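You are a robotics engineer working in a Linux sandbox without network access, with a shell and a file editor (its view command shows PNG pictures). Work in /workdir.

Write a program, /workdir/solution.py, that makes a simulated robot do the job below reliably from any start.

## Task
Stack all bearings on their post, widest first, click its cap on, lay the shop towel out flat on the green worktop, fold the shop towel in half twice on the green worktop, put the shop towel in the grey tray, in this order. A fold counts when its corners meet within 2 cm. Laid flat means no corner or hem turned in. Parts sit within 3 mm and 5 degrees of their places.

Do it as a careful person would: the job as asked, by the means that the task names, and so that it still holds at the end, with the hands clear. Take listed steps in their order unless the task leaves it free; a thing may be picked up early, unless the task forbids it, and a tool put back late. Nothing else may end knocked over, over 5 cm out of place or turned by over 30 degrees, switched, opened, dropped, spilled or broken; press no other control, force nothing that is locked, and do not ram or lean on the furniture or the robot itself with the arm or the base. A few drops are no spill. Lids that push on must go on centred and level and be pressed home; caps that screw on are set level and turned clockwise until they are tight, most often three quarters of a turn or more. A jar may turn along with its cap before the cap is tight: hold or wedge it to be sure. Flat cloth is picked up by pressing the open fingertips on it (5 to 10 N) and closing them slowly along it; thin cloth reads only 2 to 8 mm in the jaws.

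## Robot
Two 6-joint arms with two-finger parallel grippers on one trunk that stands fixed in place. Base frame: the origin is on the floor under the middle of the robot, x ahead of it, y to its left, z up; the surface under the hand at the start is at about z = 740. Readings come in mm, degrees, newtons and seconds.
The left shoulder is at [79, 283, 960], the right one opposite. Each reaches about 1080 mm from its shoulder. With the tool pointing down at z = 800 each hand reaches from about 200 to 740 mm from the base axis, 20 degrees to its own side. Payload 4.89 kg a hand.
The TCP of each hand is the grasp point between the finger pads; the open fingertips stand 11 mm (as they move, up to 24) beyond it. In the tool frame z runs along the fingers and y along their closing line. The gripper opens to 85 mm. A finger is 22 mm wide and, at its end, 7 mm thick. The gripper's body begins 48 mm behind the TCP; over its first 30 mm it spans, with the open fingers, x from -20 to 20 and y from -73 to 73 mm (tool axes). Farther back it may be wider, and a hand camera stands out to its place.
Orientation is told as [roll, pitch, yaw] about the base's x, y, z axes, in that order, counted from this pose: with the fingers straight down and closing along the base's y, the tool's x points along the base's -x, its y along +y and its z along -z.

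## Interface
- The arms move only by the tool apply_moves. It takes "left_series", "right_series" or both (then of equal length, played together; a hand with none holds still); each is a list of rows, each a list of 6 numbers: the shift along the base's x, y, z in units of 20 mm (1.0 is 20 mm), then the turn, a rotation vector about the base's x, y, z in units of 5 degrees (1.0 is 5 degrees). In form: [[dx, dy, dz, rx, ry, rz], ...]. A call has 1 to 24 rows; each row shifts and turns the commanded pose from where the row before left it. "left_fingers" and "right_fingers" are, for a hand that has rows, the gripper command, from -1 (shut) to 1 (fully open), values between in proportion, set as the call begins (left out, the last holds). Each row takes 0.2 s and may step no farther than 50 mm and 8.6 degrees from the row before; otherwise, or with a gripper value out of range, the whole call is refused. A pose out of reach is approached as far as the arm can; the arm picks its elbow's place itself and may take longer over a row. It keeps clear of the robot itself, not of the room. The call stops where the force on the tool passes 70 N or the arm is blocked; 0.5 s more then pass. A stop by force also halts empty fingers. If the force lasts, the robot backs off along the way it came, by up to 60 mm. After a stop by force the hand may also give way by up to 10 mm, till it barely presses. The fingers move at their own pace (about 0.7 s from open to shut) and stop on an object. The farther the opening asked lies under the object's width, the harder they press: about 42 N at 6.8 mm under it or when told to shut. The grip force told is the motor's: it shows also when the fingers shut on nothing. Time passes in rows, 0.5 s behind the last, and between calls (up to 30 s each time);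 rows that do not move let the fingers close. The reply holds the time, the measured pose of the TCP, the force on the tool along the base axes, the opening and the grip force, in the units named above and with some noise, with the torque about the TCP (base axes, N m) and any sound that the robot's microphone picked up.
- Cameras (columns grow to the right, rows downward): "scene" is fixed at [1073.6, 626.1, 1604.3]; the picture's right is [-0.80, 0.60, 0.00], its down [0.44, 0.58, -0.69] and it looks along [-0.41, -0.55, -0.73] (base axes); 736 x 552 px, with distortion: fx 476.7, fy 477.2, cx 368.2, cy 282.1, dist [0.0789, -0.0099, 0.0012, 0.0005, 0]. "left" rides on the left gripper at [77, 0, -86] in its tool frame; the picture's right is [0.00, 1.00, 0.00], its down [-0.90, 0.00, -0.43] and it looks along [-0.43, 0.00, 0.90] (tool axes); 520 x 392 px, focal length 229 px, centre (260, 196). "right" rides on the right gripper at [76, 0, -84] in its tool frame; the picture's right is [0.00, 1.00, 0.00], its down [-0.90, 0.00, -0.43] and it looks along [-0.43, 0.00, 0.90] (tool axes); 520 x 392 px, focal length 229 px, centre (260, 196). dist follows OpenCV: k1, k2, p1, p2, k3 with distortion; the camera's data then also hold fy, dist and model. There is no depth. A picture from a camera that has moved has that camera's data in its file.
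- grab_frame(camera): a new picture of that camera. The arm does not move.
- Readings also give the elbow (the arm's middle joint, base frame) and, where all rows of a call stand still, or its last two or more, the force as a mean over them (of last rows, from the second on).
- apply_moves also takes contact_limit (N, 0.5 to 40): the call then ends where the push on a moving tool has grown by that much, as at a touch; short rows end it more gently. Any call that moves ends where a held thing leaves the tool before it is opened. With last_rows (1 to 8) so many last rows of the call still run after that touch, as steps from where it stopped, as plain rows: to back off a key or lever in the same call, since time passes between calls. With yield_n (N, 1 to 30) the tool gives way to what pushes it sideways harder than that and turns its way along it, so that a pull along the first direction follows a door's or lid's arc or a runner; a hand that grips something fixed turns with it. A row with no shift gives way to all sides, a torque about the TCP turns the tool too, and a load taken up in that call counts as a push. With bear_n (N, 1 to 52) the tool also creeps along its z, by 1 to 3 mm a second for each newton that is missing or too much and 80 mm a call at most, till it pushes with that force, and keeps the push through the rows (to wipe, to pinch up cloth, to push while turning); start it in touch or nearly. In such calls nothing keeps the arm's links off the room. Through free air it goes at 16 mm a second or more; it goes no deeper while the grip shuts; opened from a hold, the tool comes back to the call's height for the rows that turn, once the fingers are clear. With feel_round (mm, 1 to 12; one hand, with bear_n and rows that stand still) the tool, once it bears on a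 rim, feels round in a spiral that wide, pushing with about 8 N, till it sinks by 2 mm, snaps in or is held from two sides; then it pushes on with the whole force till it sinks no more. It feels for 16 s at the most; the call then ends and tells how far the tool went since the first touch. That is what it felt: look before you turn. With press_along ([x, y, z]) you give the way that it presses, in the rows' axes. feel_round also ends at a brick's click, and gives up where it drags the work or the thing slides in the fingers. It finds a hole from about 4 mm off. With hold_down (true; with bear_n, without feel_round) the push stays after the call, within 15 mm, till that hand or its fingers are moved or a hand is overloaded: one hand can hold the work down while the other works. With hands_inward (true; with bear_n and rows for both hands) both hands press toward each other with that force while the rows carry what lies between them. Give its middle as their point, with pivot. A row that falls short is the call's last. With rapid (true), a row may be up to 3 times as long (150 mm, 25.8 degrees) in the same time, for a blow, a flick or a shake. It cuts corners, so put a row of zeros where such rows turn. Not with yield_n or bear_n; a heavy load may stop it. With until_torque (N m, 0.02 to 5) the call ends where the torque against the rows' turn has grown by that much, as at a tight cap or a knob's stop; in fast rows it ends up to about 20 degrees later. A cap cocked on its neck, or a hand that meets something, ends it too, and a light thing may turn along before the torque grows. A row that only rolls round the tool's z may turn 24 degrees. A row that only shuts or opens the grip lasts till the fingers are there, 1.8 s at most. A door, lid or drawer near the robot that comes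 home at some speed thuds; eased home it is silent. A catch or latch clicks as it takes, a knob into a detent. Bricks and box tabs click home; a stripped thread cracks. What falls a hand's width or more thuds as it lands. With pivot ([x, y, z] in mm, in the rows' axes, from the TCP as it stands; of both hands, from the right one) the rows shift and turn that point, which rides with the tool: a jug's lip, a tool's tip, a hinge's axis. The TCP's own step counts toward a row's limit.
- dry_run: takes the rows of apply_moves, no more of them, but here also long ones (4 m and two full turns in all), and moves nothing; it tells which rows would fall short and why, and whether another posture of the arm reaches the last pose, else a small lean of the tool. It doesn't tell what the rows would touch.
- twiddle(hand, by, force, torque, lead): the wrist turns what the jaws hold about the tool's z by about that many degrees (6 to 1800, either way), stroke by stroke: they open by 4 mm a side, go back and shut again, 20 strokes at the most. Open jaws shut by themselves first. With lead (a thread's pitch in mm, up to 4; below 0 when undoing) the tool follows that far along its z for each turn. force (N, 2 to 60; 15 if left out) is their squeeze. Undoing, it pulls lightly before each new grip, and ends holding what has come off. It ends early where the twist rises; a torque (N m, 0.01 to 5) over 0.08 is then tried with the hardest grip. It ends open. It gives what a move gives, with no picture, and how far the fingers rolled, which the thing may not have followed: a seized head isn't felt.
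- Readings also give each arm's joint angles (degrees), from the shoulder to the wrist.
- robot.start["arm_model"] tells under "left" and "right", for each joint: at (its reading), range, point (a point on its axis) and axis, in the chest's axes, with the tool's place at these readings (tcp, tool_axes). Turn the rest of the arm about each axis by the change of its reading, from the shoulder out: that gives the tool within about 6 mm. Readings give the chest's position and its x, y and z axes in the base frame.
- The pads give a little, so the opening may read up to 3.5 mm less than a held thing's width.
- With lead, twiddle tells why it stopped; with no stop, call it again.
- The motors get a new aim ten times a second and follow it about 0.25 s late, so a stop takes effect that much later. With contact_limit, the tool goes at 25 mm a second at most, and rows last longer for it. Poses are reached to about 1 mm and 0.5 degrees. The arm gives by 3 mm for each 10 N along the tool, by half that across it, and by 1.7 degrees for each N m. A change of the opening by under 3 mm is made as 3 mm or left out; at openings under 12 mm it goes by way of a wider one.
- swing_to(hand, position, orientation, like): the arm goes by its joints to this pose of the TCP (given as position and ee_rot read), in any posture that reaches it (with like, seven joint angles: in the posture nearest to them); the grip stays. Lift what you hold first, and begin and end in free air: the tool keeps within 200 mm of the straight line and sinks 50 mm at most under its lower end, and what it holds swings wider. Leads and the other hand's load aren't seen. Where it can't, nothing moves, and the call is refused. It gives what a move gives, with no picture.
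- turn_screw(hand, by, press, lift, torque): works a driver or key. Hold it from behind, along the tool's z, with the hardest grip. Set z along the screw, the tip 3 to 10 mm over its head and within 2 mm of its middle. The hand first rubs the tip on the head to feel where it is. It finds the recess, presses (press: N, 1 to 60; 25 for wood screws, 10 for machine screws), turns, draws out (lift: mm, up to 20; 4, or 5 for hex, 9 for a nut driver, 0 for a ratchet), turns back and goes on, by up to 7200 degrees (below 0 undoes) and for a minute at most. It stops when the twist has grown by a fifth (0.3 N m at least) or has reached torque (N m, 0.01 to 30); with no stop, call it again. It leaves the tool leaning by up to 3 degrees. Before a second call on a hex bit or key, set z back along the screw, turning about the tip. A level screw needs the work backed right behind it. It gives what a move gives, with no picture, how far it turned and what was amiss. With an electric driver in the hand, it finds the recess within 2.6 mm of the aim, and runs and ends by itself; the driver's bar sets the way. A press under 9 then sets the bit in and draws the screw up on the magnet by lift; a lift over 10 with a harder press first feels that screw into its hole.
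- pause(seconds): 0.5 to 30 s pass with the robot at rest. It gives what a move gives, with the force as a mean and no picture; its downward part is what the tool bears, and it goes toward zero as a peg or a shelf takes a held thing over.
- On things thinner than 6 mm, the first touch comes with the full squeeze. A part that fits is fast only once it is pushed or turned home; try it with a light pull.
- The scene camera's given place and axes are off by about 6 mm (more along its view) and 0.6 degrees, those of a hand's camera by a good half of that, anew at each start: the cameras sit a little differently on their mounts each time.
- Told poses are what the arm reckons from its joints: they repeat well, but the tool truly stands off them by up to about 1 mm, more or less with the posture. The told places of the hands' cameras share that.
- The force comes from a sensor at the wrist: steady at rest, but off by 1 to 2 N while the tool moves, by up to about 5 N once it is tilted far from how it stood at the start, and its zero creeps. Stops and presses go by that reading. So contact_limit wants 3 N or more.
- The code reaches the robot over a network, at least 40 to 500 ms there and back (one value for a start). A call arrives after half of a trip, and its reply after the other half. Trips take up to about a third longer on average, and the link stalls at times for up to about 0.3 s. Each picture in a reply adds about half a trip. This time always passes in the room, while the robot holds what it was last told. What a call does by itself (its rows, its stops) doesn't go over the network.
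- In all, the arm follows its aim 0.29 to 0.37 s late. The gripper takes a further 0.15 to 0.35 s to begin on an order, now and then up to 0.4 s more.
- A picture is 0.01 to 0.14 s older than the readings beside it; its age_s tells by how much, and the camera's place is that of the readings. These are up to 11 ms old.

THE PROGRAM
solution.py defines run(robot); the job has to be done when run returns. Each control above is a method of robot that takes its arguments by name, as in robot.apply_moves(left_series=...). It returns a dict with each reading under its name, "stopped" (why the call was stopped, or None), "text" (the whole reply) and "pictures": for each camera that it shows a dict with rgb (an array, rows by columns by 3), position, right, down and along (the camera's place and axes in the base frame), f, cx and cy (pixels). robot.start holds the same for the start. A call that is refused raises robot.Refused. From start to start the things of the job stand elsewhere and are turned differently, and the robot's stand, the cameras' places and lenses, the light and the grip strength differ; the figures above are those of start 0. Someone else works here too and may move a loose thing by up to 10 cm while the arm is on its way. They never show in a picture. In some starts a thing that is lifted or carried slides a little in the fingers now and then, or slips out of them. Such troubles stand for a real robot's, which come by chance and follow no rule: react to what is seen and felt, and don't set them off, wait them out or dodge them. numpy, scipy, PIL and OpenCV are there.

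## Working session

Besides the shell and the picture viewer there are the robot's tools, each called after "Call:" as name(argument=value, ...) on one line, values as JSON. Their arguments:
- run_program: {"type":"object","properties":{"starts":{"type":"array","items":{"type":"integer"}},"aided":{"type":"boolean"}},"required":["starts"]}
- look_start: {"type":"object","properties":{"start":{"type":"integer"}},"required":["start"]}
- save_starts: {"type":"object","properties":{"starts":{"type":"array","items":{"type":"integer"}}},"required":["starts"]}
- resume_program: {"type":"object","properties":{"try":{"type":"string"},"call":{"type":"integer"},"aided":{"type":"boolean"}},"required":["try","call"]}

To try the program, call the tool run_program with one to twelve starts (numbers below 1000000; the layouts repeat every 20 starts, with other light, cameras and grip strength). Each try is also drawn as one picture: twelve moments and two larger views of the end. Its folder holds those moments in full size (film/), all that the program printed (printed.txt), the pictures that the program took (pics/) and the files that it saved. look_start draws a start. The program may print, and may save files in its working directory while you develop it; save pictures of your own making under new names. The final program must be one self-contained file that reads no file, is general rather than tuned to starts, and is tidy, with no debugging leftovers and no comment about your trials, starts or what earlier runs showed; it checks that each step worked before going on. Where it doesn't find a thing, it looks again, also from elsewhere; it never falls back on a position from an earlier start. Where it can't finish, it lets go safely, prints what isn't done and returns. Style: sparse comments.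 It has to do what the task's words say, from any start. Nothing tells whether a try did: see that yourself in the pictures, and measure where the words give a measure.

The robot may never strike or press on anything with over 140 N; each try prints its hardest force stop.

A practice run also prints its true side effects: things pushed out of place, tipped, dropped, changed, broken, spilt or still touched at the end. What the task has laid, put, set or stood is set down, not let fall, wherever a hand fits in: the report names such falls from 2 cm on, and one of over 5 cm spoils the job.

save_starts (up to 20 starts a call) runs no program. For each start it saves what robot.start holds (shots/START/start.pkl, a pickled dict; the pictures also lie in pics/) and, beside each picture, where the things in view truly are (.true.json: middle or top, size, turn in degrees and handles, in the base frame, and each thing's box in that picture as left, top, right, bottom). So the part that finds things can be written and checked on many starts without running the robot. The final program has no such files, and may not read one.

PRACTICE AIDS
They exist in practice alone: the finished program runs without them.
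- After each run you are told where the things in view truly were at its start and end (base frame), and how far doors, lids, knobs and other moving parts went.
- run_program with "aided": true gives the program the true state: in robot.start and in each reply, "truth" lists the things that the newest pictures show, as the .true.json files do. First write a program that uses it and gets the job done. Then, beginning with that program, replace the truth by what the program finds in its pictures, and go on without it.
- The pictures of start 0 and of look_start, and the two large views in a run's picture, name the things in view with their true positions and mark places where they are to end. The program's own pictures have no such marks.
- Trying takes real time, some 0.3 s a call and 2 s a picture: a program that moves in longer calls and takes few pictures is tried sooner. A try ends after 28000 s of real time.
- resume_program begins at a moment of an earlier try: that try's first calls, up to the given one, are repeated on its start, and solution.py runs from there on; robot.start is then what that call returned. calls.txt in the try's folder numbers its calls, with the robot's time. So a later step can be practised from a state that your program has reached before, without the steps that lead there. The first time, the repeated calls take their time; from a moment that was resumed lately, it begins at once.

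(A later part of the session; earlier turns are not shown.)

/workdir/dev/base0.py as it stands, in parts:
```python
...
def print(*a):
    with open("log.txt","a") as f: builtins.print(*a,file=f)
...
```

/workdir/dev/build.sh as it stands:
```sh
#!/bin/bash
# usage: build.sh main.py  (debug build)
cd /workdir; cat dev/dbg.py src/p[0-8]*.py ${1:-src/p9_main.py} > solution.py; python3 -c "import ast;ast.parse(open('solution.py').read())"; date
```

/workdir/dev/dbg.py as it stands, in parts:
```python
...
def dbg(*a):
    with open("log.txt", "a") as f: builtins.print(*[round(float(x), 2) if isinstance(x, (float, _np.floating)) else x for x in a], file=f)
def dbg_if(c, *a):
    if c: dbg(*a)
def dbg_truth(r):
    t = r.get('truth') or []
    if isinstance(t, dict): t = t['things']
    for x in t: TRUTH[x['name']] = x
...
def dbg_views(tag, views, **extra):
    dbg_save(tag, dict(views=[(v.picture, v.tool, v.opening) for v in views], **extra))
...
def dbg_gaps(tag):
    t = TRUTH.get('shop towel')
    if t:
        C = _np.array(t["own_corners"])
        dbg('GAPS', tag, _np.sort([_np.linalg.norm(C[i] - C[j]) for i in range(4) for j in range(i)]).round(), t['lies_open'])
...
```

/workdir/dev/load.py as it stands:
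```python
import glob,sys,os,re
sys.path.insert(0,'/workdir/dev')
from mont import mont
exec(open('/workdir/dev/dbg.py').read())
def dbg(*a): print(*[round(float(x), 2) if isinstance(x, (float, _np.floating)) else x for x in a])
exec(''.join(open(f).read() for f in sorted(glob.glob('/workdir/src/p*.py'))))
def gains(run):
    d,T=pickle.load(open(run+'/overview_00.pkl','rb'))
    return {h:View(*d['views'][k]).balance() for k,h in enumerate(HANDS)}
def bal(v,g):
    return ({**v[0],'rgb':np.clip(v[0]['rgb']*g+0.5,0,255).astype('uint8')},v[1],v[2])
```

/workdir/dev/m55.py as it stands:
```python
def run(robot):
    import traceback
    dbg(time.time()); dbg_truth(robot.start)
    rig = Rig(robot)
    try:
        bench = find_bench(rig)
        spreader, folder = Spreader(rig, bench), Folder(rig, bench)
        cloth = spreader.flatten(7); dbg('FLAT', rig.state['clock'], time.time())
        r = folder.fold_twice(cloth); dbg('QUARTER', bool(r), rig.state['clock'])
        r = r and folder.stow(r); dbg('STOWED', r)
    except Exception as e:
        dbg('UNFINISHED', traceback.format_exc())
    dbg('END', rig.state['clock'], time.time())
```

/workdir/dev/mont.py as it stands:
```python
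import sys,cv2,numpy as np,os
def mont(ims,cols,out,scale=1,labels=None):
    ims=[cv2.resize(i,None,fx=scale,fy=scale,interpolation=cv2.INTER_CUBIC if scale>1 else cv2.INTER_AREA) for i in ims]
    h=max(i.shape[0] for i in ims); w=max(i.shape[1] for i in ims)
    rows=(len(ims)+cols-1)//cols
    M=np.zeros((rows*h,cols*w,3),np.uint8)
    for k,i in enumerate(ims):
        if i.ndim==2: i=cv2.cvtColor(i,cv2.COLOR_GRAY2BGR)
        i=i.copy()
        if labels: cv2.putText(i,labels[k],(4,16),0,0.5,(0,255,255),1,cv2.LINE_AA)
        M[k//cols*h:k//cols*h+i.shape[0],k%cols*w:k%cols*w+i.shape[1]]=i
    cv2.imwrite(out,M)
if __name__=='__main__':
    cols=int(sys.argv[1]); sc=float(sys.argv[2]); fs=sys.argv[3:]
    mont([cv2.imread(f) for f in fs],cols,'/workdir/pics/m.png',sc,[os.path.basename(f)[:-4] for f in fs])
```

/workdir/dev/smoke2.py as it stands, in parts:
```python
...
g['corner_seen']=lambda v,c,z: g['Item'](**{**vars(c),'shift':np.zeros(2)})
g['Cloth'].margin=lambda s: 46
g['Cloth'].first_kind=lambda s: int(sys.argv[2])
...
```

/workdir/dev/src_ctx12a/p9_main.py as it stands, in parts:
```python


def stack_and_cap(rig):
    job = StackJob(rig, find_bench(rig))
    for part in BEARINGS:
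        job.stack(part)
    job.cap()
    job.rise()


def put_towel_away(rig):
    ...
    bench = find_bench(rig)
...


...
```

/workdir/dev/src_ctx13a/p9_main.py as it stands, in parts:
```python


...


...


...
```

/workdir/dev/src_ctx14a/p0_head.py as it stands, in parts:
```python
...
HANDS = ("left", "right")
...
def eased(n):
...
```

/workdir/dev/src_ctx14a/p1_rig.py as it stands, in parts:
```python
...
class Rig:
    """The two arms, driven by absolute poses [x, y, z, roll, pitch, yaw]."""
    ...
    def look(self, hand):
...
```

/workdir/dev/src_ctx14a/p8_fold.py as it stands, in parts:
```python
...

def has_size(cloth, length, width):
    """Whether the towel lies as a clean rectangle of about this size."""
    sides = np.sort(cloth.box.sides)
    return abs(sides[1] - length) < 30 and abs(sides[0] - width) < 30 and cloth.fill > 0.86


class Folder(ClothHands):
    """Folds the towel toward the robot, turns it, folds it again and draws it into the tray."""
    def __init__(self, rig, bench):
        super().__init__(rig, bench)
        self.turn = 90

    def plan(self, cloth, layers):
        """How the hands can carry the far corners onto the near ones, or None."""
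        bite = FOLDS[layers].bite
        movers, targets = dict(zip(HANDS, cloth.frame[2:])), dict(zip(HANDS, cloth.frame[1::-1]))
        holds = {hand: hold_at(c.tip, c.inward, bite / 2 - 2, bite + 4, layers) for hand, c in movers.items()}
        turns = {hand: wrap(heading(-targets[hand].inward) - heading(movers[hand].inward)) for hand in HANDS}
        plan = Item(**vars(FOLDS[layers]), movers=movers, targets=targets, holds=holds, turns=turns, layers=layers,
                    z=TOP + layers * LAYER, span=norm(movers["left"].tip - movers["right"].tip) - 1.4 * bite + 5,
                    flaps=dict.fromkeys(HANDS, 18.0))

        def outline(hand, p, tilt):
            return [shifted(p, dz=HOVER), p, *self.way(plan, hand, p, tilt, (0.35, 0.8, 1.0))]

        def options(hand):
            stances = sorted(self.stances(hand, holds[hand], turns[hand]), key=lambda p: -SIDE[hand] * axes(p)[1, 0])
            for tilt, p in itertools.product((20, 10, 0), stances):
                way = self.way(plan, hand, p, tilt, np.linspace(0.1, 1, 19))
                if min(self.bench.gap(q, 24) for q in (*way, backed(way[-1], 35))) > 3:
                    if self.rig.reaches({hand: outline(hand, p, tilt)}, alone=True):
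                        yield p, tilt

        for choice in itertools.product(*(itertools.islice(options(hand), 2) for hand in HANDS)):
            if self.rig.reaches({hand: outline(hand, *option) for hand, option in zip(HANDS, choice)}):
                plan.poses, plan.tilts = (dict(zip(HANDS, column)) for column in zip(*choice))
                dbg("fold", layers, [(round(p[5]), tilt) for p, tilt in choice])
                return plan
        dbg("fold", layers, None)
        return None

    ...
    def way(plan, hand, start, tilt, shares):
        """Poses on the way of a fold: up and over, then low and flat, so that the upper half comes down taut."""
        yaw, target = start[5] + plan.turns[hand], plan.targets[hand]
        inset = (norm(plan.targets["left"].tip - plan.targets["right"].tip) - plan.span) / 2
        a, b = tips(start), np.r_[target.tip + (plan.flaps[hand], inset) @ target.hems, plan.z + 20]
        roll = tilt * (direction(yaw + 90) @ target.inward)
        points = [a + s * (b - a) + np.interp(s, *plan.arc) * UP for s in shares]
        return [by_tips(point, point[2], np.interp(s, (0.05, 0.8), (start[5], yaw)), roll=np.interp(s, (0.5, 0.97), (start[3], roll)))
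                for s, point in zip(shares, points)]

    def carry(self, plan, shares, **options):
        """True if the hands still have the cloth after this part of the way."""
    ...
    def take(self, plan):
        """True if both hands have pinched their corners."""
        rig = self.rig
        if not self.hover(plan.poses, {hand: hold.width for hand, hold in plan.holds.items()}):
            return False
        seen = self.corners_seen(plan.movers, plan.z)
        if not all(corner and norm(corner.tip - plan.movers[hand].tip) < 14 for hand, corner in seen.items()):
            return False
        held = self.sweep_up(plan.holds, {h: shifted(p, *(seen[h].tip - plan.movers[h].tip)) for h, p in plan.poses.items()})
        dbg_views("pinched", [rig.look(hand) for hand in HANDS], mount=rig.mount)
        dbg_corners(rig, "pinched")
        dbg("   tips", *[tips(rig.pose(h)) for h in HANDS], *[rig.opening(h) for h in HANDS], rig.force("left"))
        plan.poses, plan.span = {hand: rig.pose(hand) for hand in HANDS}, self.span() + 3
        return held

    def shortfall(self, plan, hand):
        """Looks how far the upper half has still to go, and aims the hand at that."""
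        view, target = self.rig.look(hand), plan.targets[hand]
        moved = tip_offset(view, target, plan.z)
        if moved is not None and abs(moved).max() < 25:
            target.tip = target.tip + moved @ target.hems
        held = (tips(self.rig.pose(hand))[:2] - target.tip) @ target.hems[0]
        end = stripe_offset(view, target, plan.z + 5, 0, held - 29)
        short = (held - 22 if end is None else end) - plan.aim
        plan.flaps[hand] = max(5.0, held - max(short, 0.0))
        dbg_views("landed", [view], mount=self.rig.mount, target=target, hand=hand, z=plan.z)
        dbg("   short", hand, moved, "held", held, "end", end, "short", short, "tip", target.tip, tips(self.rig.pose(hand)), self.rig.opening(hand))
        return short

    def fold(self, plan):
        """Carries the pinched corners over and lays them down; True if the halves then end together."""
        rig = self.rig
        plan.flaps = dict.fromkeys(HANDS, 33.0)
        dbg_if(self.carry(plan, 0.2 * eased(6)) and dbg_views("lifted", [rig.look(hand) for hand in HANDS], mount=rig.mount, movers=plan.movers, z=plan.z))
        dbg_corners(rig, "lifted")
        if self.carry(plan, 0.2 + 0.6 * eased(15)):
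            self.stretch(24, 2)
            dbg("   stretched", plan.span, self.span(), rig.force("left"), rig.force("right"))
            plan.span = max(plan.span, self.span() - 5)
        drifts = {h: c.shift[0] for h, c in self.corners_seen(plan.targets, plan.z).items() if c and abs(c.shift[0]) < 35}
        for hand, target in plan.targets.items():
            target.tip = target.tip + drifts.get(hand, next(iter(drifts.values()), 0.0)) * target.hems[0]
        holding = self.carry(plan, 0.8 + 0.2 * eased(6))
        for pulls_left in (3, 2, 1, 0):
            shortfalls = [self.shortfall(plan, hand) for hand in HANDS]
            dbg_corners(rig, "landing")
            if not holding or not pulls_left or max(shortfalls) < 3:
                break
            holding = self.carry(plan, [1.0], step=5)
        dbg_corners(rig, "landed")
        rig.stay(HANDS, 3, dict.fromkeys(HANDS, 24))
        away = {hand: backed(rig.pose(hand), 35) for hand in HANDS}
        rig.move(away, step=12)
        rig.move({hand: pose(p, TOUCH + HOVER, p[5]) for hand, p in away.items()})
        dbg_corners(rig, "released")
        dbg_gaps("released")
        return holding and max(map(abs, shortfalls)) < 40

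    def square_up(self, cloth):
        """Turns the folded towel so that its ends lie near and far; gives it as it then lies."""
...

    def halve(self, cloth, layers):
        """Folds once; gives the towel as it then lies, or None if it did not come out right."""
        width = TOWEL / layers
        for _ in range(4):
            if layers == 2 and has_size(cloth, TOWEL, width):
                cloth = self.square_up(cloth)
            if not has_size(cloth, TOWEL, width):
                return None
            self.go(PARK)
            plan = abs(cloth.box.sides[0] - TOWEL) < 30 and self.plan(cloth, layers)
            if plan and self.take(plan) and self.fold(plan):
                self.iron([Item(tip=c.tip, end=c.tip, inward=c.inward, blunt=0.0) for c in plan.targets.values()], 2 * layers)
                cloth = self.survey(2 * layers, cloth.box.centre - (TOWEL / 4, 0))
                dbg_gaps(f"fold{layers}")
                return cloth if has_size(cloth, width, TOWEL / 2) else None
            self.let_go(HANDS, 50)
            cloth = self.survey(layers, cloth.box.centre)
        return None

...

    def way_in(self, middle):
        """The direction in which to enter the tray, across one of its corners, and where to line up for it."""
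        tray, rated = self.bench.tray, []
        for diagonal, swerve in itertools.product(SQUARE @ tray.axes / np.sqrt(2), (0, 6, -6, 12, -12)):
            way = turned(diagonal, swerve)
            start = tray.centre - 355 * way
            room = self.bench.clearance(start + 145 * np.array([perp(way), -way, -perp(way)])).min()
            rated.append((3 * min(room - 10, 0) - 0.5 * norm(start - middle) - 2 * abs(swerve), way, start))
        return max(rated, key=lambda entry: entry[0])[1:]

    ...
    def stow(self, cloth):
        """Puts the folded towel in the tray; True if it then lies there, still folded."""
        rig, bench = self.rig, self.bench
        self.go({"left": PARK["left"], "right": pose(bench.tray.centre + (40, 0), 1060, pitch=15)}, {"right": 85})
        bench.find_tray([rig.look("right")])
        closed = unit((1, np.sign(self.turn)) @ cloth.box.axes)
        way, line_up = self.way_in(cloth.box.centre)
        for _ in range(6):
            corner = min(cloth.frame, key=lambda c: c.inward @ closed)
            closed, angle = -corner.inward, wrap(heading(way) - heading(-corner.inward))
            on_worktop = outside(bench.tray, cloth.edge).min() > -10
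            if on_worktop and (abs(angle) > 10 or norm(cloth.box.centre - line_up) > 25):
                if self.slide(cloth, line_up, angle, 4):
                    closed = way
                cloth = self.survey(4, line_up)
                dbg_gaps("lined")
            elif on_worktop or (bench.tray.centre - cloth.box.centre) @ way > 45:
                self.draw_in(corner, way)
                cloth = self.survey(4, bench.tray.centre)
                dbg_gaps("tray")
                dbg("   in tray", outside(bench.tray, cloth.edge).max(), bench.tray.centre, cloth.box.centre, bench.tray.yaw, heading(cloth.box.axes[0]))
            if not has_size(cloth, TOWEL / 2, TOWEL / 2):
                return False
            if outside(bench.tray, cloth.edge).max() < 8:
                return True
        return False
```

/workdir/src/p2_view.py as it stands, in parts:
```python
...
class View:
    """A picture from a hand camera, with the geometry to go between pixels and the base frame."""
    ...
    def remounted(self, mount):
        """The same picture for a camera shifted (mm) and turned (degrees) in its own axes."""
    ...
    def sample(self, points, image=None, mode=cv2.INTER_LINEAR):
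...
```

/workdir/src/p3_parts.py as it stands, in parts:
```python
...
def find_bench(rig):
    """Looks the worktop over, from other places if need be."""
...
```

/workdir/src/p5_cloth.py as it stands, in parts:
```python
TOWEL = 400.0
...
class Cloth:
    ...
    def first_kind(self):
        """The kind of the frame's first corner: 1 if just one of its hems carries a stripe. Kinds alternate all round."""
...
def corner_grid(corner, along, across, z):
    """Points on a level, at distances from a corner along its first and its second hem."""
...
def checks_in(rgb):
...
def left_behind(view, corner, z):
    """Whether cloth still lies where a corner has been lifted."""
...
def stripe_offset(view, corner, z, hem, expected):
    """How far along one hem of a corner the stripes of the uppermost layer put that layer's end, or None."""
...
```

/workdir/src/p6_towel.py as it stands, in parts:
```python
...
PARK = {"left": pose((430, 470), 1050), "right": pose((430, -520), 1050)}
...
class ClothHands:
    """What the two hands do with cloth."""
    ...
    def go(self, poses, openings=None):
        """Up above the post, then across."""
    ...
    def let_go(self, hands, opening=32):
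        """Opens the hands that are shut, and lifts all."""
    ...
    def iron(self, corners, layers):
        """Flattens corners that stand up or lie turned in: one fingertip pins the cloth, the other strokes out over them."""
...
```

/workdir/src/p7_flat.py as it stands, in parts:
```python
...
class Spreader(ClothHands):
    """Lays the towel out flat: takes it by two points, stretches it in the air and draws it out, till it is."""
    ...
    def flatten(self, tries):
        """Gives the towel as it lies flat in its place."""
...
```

```bash
cd /workdir && python3 - <<'E'
def sub(f, a, b, n=1):
    s = open(f).read(); assert s.count(a) >= 1, (f, a); s = s.replace(a, b, n); open(f, 'w').write(s)
f='src/p8_fold.py'
s=open(f).read()
s='''# For folding one layer and two: how much of a corner is taken into the fingers, the least that they then read, how far
# short of the lower half's end and how far toward the open side the upper half is aimed, and the heights along the way.
FOLDS = {1: Item(bite=36.0, least=1.45, aim=-3.0, aside=0.0, arc=((0, 0.1, 0.3, 0.4, 0.55, 1), (0, 32, 90, 97, 76, 0))),
         2: Item(bite=50.0, least=1.9, aim=7.0, aside=3.0, arc=((0, 0.1, 0.25, 0.4, 0.65, 0.8, 1), (0, 30, 55, 55, 12, 3, 0)))}
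'''+s[s.index('\n\ndef has_size'):]
open(f,'w').write(s)
sub(f, '''        super().__init__(rig, bench)
        self.turn = 90
''', '''        super().__init__(rig, bench, margin=0.5)
        self.turn, self.tolerance, self.misfit = 90, np.inf, 0.0
''')
sub(f, '''                    flaps=dict.fromkeys(HANDS, 18.0))
''', '''                    flaps=dict.fromkeys(HANDS, bite / 2))
''')
sub(f, '''        roll = tilt * (direction''', '''        b[1] -= plan.aside
        roll = tilt * (direction''')
sub(f, '''        def outline(hand, p, tilt):''', '''        plan.aside *= np.sign(self.turn)

        def outline(hand, p, tilt):''')
sub(f, '''flaps=dict.fromkeys(HANDS, bite / 2))

        plan.aside''', '''flaps=dict.fromkeys(HANDS, bite / 2))
        plan.aside''')
sub(f, '''        return held

    def shortfall''', '''        return held and min(map(rig.opening, HANDS)) > plan.least

    def shortfall''')
sub(f, '''        end = stripe_offset(view, target, plan.z + 5, 0, held - 29)
        short = (held - 22 if end is None else end) - plan.aim
''', '''        end = stripe_offset(view, target, plan.z + 5, 0, held - 0.65 * plan.bite - 5)
        short = (held - 0.65 * plan.bite if end is None else end) - plan.aim
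''')
sub(f, '''        plan.flaps = dict.fromkeys(HANDS, 33.0)
        dbg_if(self.carry(plan, 0.2 * eased(6)) and dbg_views("lifted", [rig.look(hand) for hand in HANDS], mount=rig.mount, movers=plan.movers, z=plan.z))
''', '''        plan.flaps = dict.fromkeys(HANDS, 0.65 * plan.bite + plan.aim + 12)
        self.carry(plan, 0.2 * eased(6))
        whole = not any(left_behind(rig.look(hand), plan.movers[hand], plan.z) for hand in HANDS)
        dbg_views("lifted", [rig.look(hand) for hand in HANDS], mount=rig.mount, movers=plan.movers, z=plan.z)
''')
sub(f, '''        return holding and max(map(abs, shortfalls)) < 40
''', '''        return whole and holding
''')
s=open(f).read()
a=s.index('    def halve(self'); b=s.index('    def way_in')
s=s[:a]+'''    def meet(self, cloth, corners):
        """Whether the layers end together at these corners."""
        self.misfit = max(map(cloth.misfit, corners))
        dbg("MISFIT", self.misfit)
        return self.misfit < self.tolerance

    def halve(self, cloth, layers):
        """Folds once; gives the towel as it then lies, or None if it did not come out right."""
        width = TOWEL / layers
        for _ in range(4):
            if layers == 2 and has_size(cloth, TOWEL, width):
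                cloth = self.square_up(cloth)
            if not has_size(cloth, TOWEL, width):
                return None
            self.go(PARK)
            plan = abs(cloth.box.sides[0] - TOWEL) < 30 and self.plan(cloth, layers)
            if plan and self.take(plan):
                break
            self.let_go(HANDS, 50)
            cloth = self.survey(layers, cloth.box.centre)
        else:
            return None
        if not self.fold(plan):
            return None
        loose = slice(2) if layers == 1 else slice(0, 1) if self.turn > 0 else slice(1, 2)
        landed = [plan.targets["right"], plan.targets["left"]][loose]
        self.iron([Item(tip=c.tip, end=c.tip, inward=c.inward, blunt=plan.bite / 2) for c in landed], 2 * layers)
        dbg_views("over", [self.rig.look(hand) for hand in HANDS], mount=self.rig.mount, landed=landed)
        cloth = self.survey(2 * layers, cloth.box.centre - (TOWEL / 4, 0))
        dbg_gaps(f"fold{layers}")
        return cloth if has_size(cloth, width, TOWEL / 2) and self.meet(cloth, cloth.frame[loose]) else None

    def fold_twice(self, cloth):
        """The turn between the folds is such that a corner with like hems ends on top: those lie flattest."""
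        self.turn = -90 if cloth.first_kind() else 90
        half = self.halve(cloth, 1)
        dbg("HALF", bool(half), self.turn)
        return half and self.halve(half, 2)

'''+s[b:]
open(f,'w').write(s)
sub(f, '''                dbg_gaps("lined")
''', '''                dbg_gaps("lined")
                dbg_if(has_size(cloth, 200, 200) and self.meet(cloth, [max(cloth.frame, key=lambda c: c.inward @ closed)]), "")
''')
E
cat > dev/m63.py <<'E'
BUDGET = 720
class Budget(Exception): pass
def run(robot):
    import traceback
    dbg(time.time()); dbg_truth(robot.start)
    rig = Rig(robot)
    survey = ClothHands.survey
    def timed(self, *a, **k):
        cloth = survey(self, *a, **k)
        if rig.state['clock'] > BUDGET: dbg_gaps('last'); raise Budget()
        return cloth
    ClothHands.survey = timed
    try:
        bench = find_bench(rig)
        spreader, folder = Spreader(rig, bench), Folder(rig, bench)
        while True:
            cloth = spreader.flatten(14); dbg('FLAT', rig.state['clock'], time.time())
            r = folder.fold_twice(cloth); dbg('QUARTER', bool(r), rig.state['clock'])
            r = r and folder.stow(r); dbg('STOWED', r, rig.state['clock'])
    except Budget:
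        pass
    except Exception as e:
        dbg('UNFINISHED', traceback.format_exc())
    dbg('END', rig.state['clock'], time.time())
E
dev/build.sh dev/m55.py && cd /tmp && rm -f log.txt && ls /workdir/runs | grep ^029 && for a in "41 0" "42 1" "43 0" "44 1"; do python /workdir/dev/smoke2.py $a; grep -E "^(fold|FLAT|HALF|QUAR|STOW|UNF|MISF|   hands|  File|[A-Z][a-z]*Error)" log.txt; rm log.txt; done
```

```text
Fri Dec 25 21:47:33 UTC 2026
029_start0
029_start1
029_start10
029_start12
029_start15
029_start16
029_start19
029_start3
029_start4
029_start5
029_start8
029_start9Traceback (most recent call last):
  File "/workdir/dev/smoke2.py", line 8, in <module>
    OV=L('overview_00')
  File "/workdir/dev/smoke2.py", line 7, in <lambda>
    L=lambda f: pickle.load(open(R+f+'.pkl','rb'))[0]['views']
                            ~~~~^^^^^^^^^^^^^^^^^
FileNotFoundError: [Errno 2] No such file or directory: '/workdir/runs/029_start41/overview_00.pkl'
grep: log.txt: No such file or directory
rm: cannot remove 'log.txt': No such file or directory
Traceback (most recent call last):
  File "/workdir/dev/smoke2.py", line 8, in <module>
    OV=L('overview_00')
  File "/workdir/dev/smoke2.py", line 7, in <lambda>
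    L=lambda f: pickle.load(open(R+f+'.pkl','rb'))[0]['views']
                            ~~~~^^^^^^^^^^^^^^^^^
FileNotFoundError: [Errno 2] No such file or directory: '/workdir/runs/029_start42/overview_00.pkl'
grep: log.txt: No such file or directory
rm: cannot remove 'log.txt': No such file or directory
Traceback (most recent call last):
  File "/workdir/dev/smoke2.py", line 8, in <module>
    OV=L('overview_00')
  File "/workdir/dev/smoke2.py", line 7, in <lambda>
    L=lambda f: pickle.load(open(R+f+'.pkl','rb'))[0]['views']
                            ~~~~^^^^^^^^^^^^^^^^^
FileNotFoundError: [Errno 2] No such file or directory: '/workdir/runs/029_start43/overview_00.pkl'
grep: log.txt: No such file or directory
rm: cannot remove 'log.txt': No such file or directory
Traceback (most recent call last):
  File "/workdir/dev/smoke2.py", line 8, in <module>
    OV=L('overview_00')
  File "/workdir/dev/smoke2.py", line 7, in <lambda>
    L=lambda f: pickle.load(open(R+f+'.pkl','rb'))[0]['views']
                            ~~~~^^^^^^^^^^^^^^^^^
FileNotFoundError: [Errno 2] No such file or directory: '/workdir/runs/029_start44/overview_00.pkl'
grep: log.txt: No such file or directory
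rm: cannot remove 'log.txt': No such file or directory
```

```bash
cd /tmp; for a in "0 0" "3 1" "12 0" "15 1"; do echo == $a; python /workdir/dev/smoke2.py $a; grep -E "^(fold|FLAT|HALF|QUAR|STOW|UNF|MISF|   hands|  File|[A-Z][a-z]*Error)" log.txt; rm log.txt; done
```

```text
== 0 0
== 3 1
== 12 0
== 15 1grep: log.txt: No such file or directory
rm: cannot remove 'log.txt': No such file or directory
grep: log.txt: No such file or directory
rm: cannot remove 'log.txt': No such file or directory
grep: log.txt: No such file or directory
rm: cannot remove 'log.txt': No such file or directory
grep: log.txt: No such file or directory
rm: cannot remove 'log.txt': No such file or directory
```

```bash
cd /workdir; cat dev/fake.py | head -30; ls -t /tmp | head -5
```

```text
import pickle,sys,os,numpy as np,itertools
from scipy.spatial.transform import Rotation as Ro
os.makedirs('/tmp/fake',exist_ok=True); os.chdir('/tmp/fake'); open('log.txt','w')
class Fake:
    class Refused(Exception): pass
    def __init__(s,start,files):
        s.start=pickle.load(open(f'/workdir/shots/{start}/start.pkl','rb')); s.s={k:v for k,v in s.start.items() if k!='pictures'}
        s.sv=[pickle.load(open(f,'rb')) for f in files]; s.k=0; s.n=0; s.start['truth']=list(s.sv[0][1].values())
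    def check(s,kw):
        n={len(kw[h+'_series']) for h in('left','right') if h+'_series' in kw}; assert len(n)==1 and 1<=n.pop()<=24,kw
    def dry_run(s,**kw): s.check(kw); return {'text':'ok'}
    def apply_moves(s,**kw):
        s.check(kw); s.s=dict(s.s); s.s['stopped']=None; s.s['text']=''
        for h in('left','right'):
            if h+'_fingers' in kw: assert h+'_series' in kw; s.s[h+'_opening']=max(2,(kw[h+'_fingers']+1)*42.5)
            for r in kw.get(h+'_series',[]):
                r=np.array(r); m=3 if kw.get('rapid') else 1
                assert np.linalg.norm(r[:3])*20<=50*m and np.linalg.norm(r[3:])*5<=8.6*m,r
                s.s[h+'_position']=list(np.array(s.s[h+'_position'])+r[:3]*20)
                s.s[h+'_ee_rot']=list((Ro.from_rotvec(r[3:]*5,degrees=True)*Ro.from_euler('xyz',s.s[h+'_ee_rot'],degrees=True)).as_euler('xyz',degrees=True))
                p=s.s[h+'_position']; sg=1 if h=='left' else -1; a=np.array(p[:2])-(60,420*sg)
                s.s[h+'_joint angles']=[-sg*(np.degrees(np.arctan2(a[1],a[0]))+sg*np.degrees(np.arcsin(min(.9,127/np.linalg.norm(a)))))]+[0]*6
        s.s['clock']+=1; return s.s
    def grab_frame(s,camera):
        p=s.s['right_position']
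        if camera=='right' and abs(p[2]-1090)<1: s.k=min(s.k+1,len(s.sv)); i=0
        else: i=1
        d,T=s.sv[max(s.k-1,0)]
        return {'pictures':{camera:d['views'][i][0]},'truth':list(T.values())}
if __name__=='__main__':
bash_jobs.1000
bash_tool_20e17373-941c-4644-9099-981ab65fb5b4
fake
main_x.py
open_surveys.pkl
```

```bash
cd /tmp; for a in "0 0" "3 1" "12 0" "15 1"; do echo == $a; python /workdir/dev/smoke2.py $a; grep -E "^(fold|FLAT|HALF|QUAR|STOW|UNF|MISF|   hands|  File|[A-Z][a-z]*Error)" fake/log.txt; done
```

```text
== 0 0
FLAT 39.0 1798235296.58
fold 1 [(-45, 20), (45, 20)]
HALF False 90
QUARTER False 58.0
STOWED None
== 3 1
FLAT 40.0 1798235300.7
fold 1 [(135, 20), (45, 20)]
UNFINISHED Traceback (most recent call last):
  File "<string>", line 2110, in run
  File "<string>", line 2043, in fold_twice
  File "<string>", line 2038, in halve
  File "<string>", line 2010, in meet
  File "<string>", line 1364, in misfit
  File "<string>", line 1358, in top_end
AttributeError: 'Plan' object has no attribute 'views'
== 12 0
FLAT 42.0 1798235305.13
fold 1 [(-45, 10), (45, 20)]
UNFINISHED Traceback (most recent call last):
  File "<string>", line 2110, in run
  File "<string>", line 2043, in fold_twice
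  File "<string>", line 2038, in halve
  File "<string>", line 2010, in meet
  File "<string>", line 1364, in misfit
  File "<string>", line 1358, in top_end
AttributeError: 'Plan' object has no attribute 'views'
== 15 1
FLAT 42.0 1798235309.64
fold 1 [(-45, 10), (45, 20)]
UNFINISHED Traceback (most recent call last):
  File "<string>", line 2110, in run
  File "<string>", line 2043, in fold_twice
  File "<string>", line 2038, in halve
  File "<string>", line 2010, in meet
  File "<string>", line 1364, in misfit
  File "<string>", line 1358, in top_end
AttributeError: 'Plan' object has no attribute 'views'
```

```bash
cd /tmp; sed -i "s/^g\['Cloth'\].margin=/g['left_behind']=lambda *a: False; g['Cloth'].top_end=lambda s,c: np.zeros(2)\ng['Cloth'].margin=/" /workdir/dev/smoke2.py; for a in "0 0" "3 1" "12 0" "15 1"; do echo == $a; python /workdir/dev/smoke2.py $a; grep -E "^(fold|FLAT|HALF|QUAR|STOW|UNF|MISF|   hands|  File|[A-Z][a-z]*Error)" fake/log.txt; done
cd /workdir; cat > dev/t_left3.py <<'E'
import sys, glob, pickle
exec(open('dev/load.py').read())
for f in sorted(glob.glob('runs/036_start*/lifted_*.pkl')):
    o, T = pickle.load(open(f, 'rb'))
    print(f[5:], [int(checks_in(View(p, tool, op).remounted(o['mount'][h]).sample(corner_grid(o['movers'][h], np.arange(5.0, 50), np.arange(-5.0, 75), o['z']))).sum()) for h, (p, tool, op) in zip(HANDS, o['views'])])
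E
python dev/t_left3.py
```

```text
== 0 0
FLAT 39.0 1798235323.14
fold 1 [(-45, 20), (45, 20)]
MISFIT 1.5
HALF True 90
fold 2 [(-45, 20), (45, 20)]
MISFIT 1.5
QUARTER True 107.0
MISFIT 1.23
STOWED True
== 3 1
FLAT 40.0 1798235330.0
fold 1 [(135, 20), (45, 20)]
MISFIT 1.5
HALF True -90
fold 2 [(-45, 20), (45, 20)]
MISFIT 1.38
QUARTER True 108.0
MISFIT 1.68
STOWED True
== 12 0
FLAT 42.0 1798235336.43
fold 1 [(-45, 10), (45, 20)]
MISFIT 1.5
HALF True 90
fold 2 [(-45, 20), (45, 20)]
MISFIT 1.5
QUARTER True 112.0
MISFIT 2.06
STOWED True
== 15 1
FLAT 42.0 1798235343.4
fold 1 [(-45, 10), (45, 20)]
MISFIT 1.5
HALF True -90
fold 2 [(-45, 20), (45, 20)]
MISFIT 1.38
QUARTER True 110.0
MISFIT 1.92
STOWED True
036_start76/lifted_00.pkl [0, 0]
036_start76/lifted_01.pkl [0, 0]
036_start77/lifted_00.pkl [0, 0]
036_start77/lifted_01.pkl [0, 0]
036_start78/lifted_00.pkl [0, 0]
036_start78/lifted_01.pkl [0, 0]
036_start80/lifted_00.pkl [0, 0]
036_start80/lifted_01.pkl [0, 0]
036_start81/lifted_00.pkl [0, 0]
036_start81/lifted_01.pkl [0, 0]
036_start83/lifted_00.pkl [0, 0]
036_start83/lifted_01.pkl [1698, 0]
036_start84/lifted_00.pkl [0, 0]
036_start85/lifted_00.pkl [0, 0]
036_start85/lifted_01.pkl [1442, 0]
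036_start86/lifted_00.pkl [0, 0]
036_start86/lifted_01.pkl [1283, 0]
```

```bash
cd /workdir; cp -r src dev/src_ctx15a; dev/build.sh dev/m63.py
```

```text
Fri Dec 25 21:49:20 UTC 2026
```

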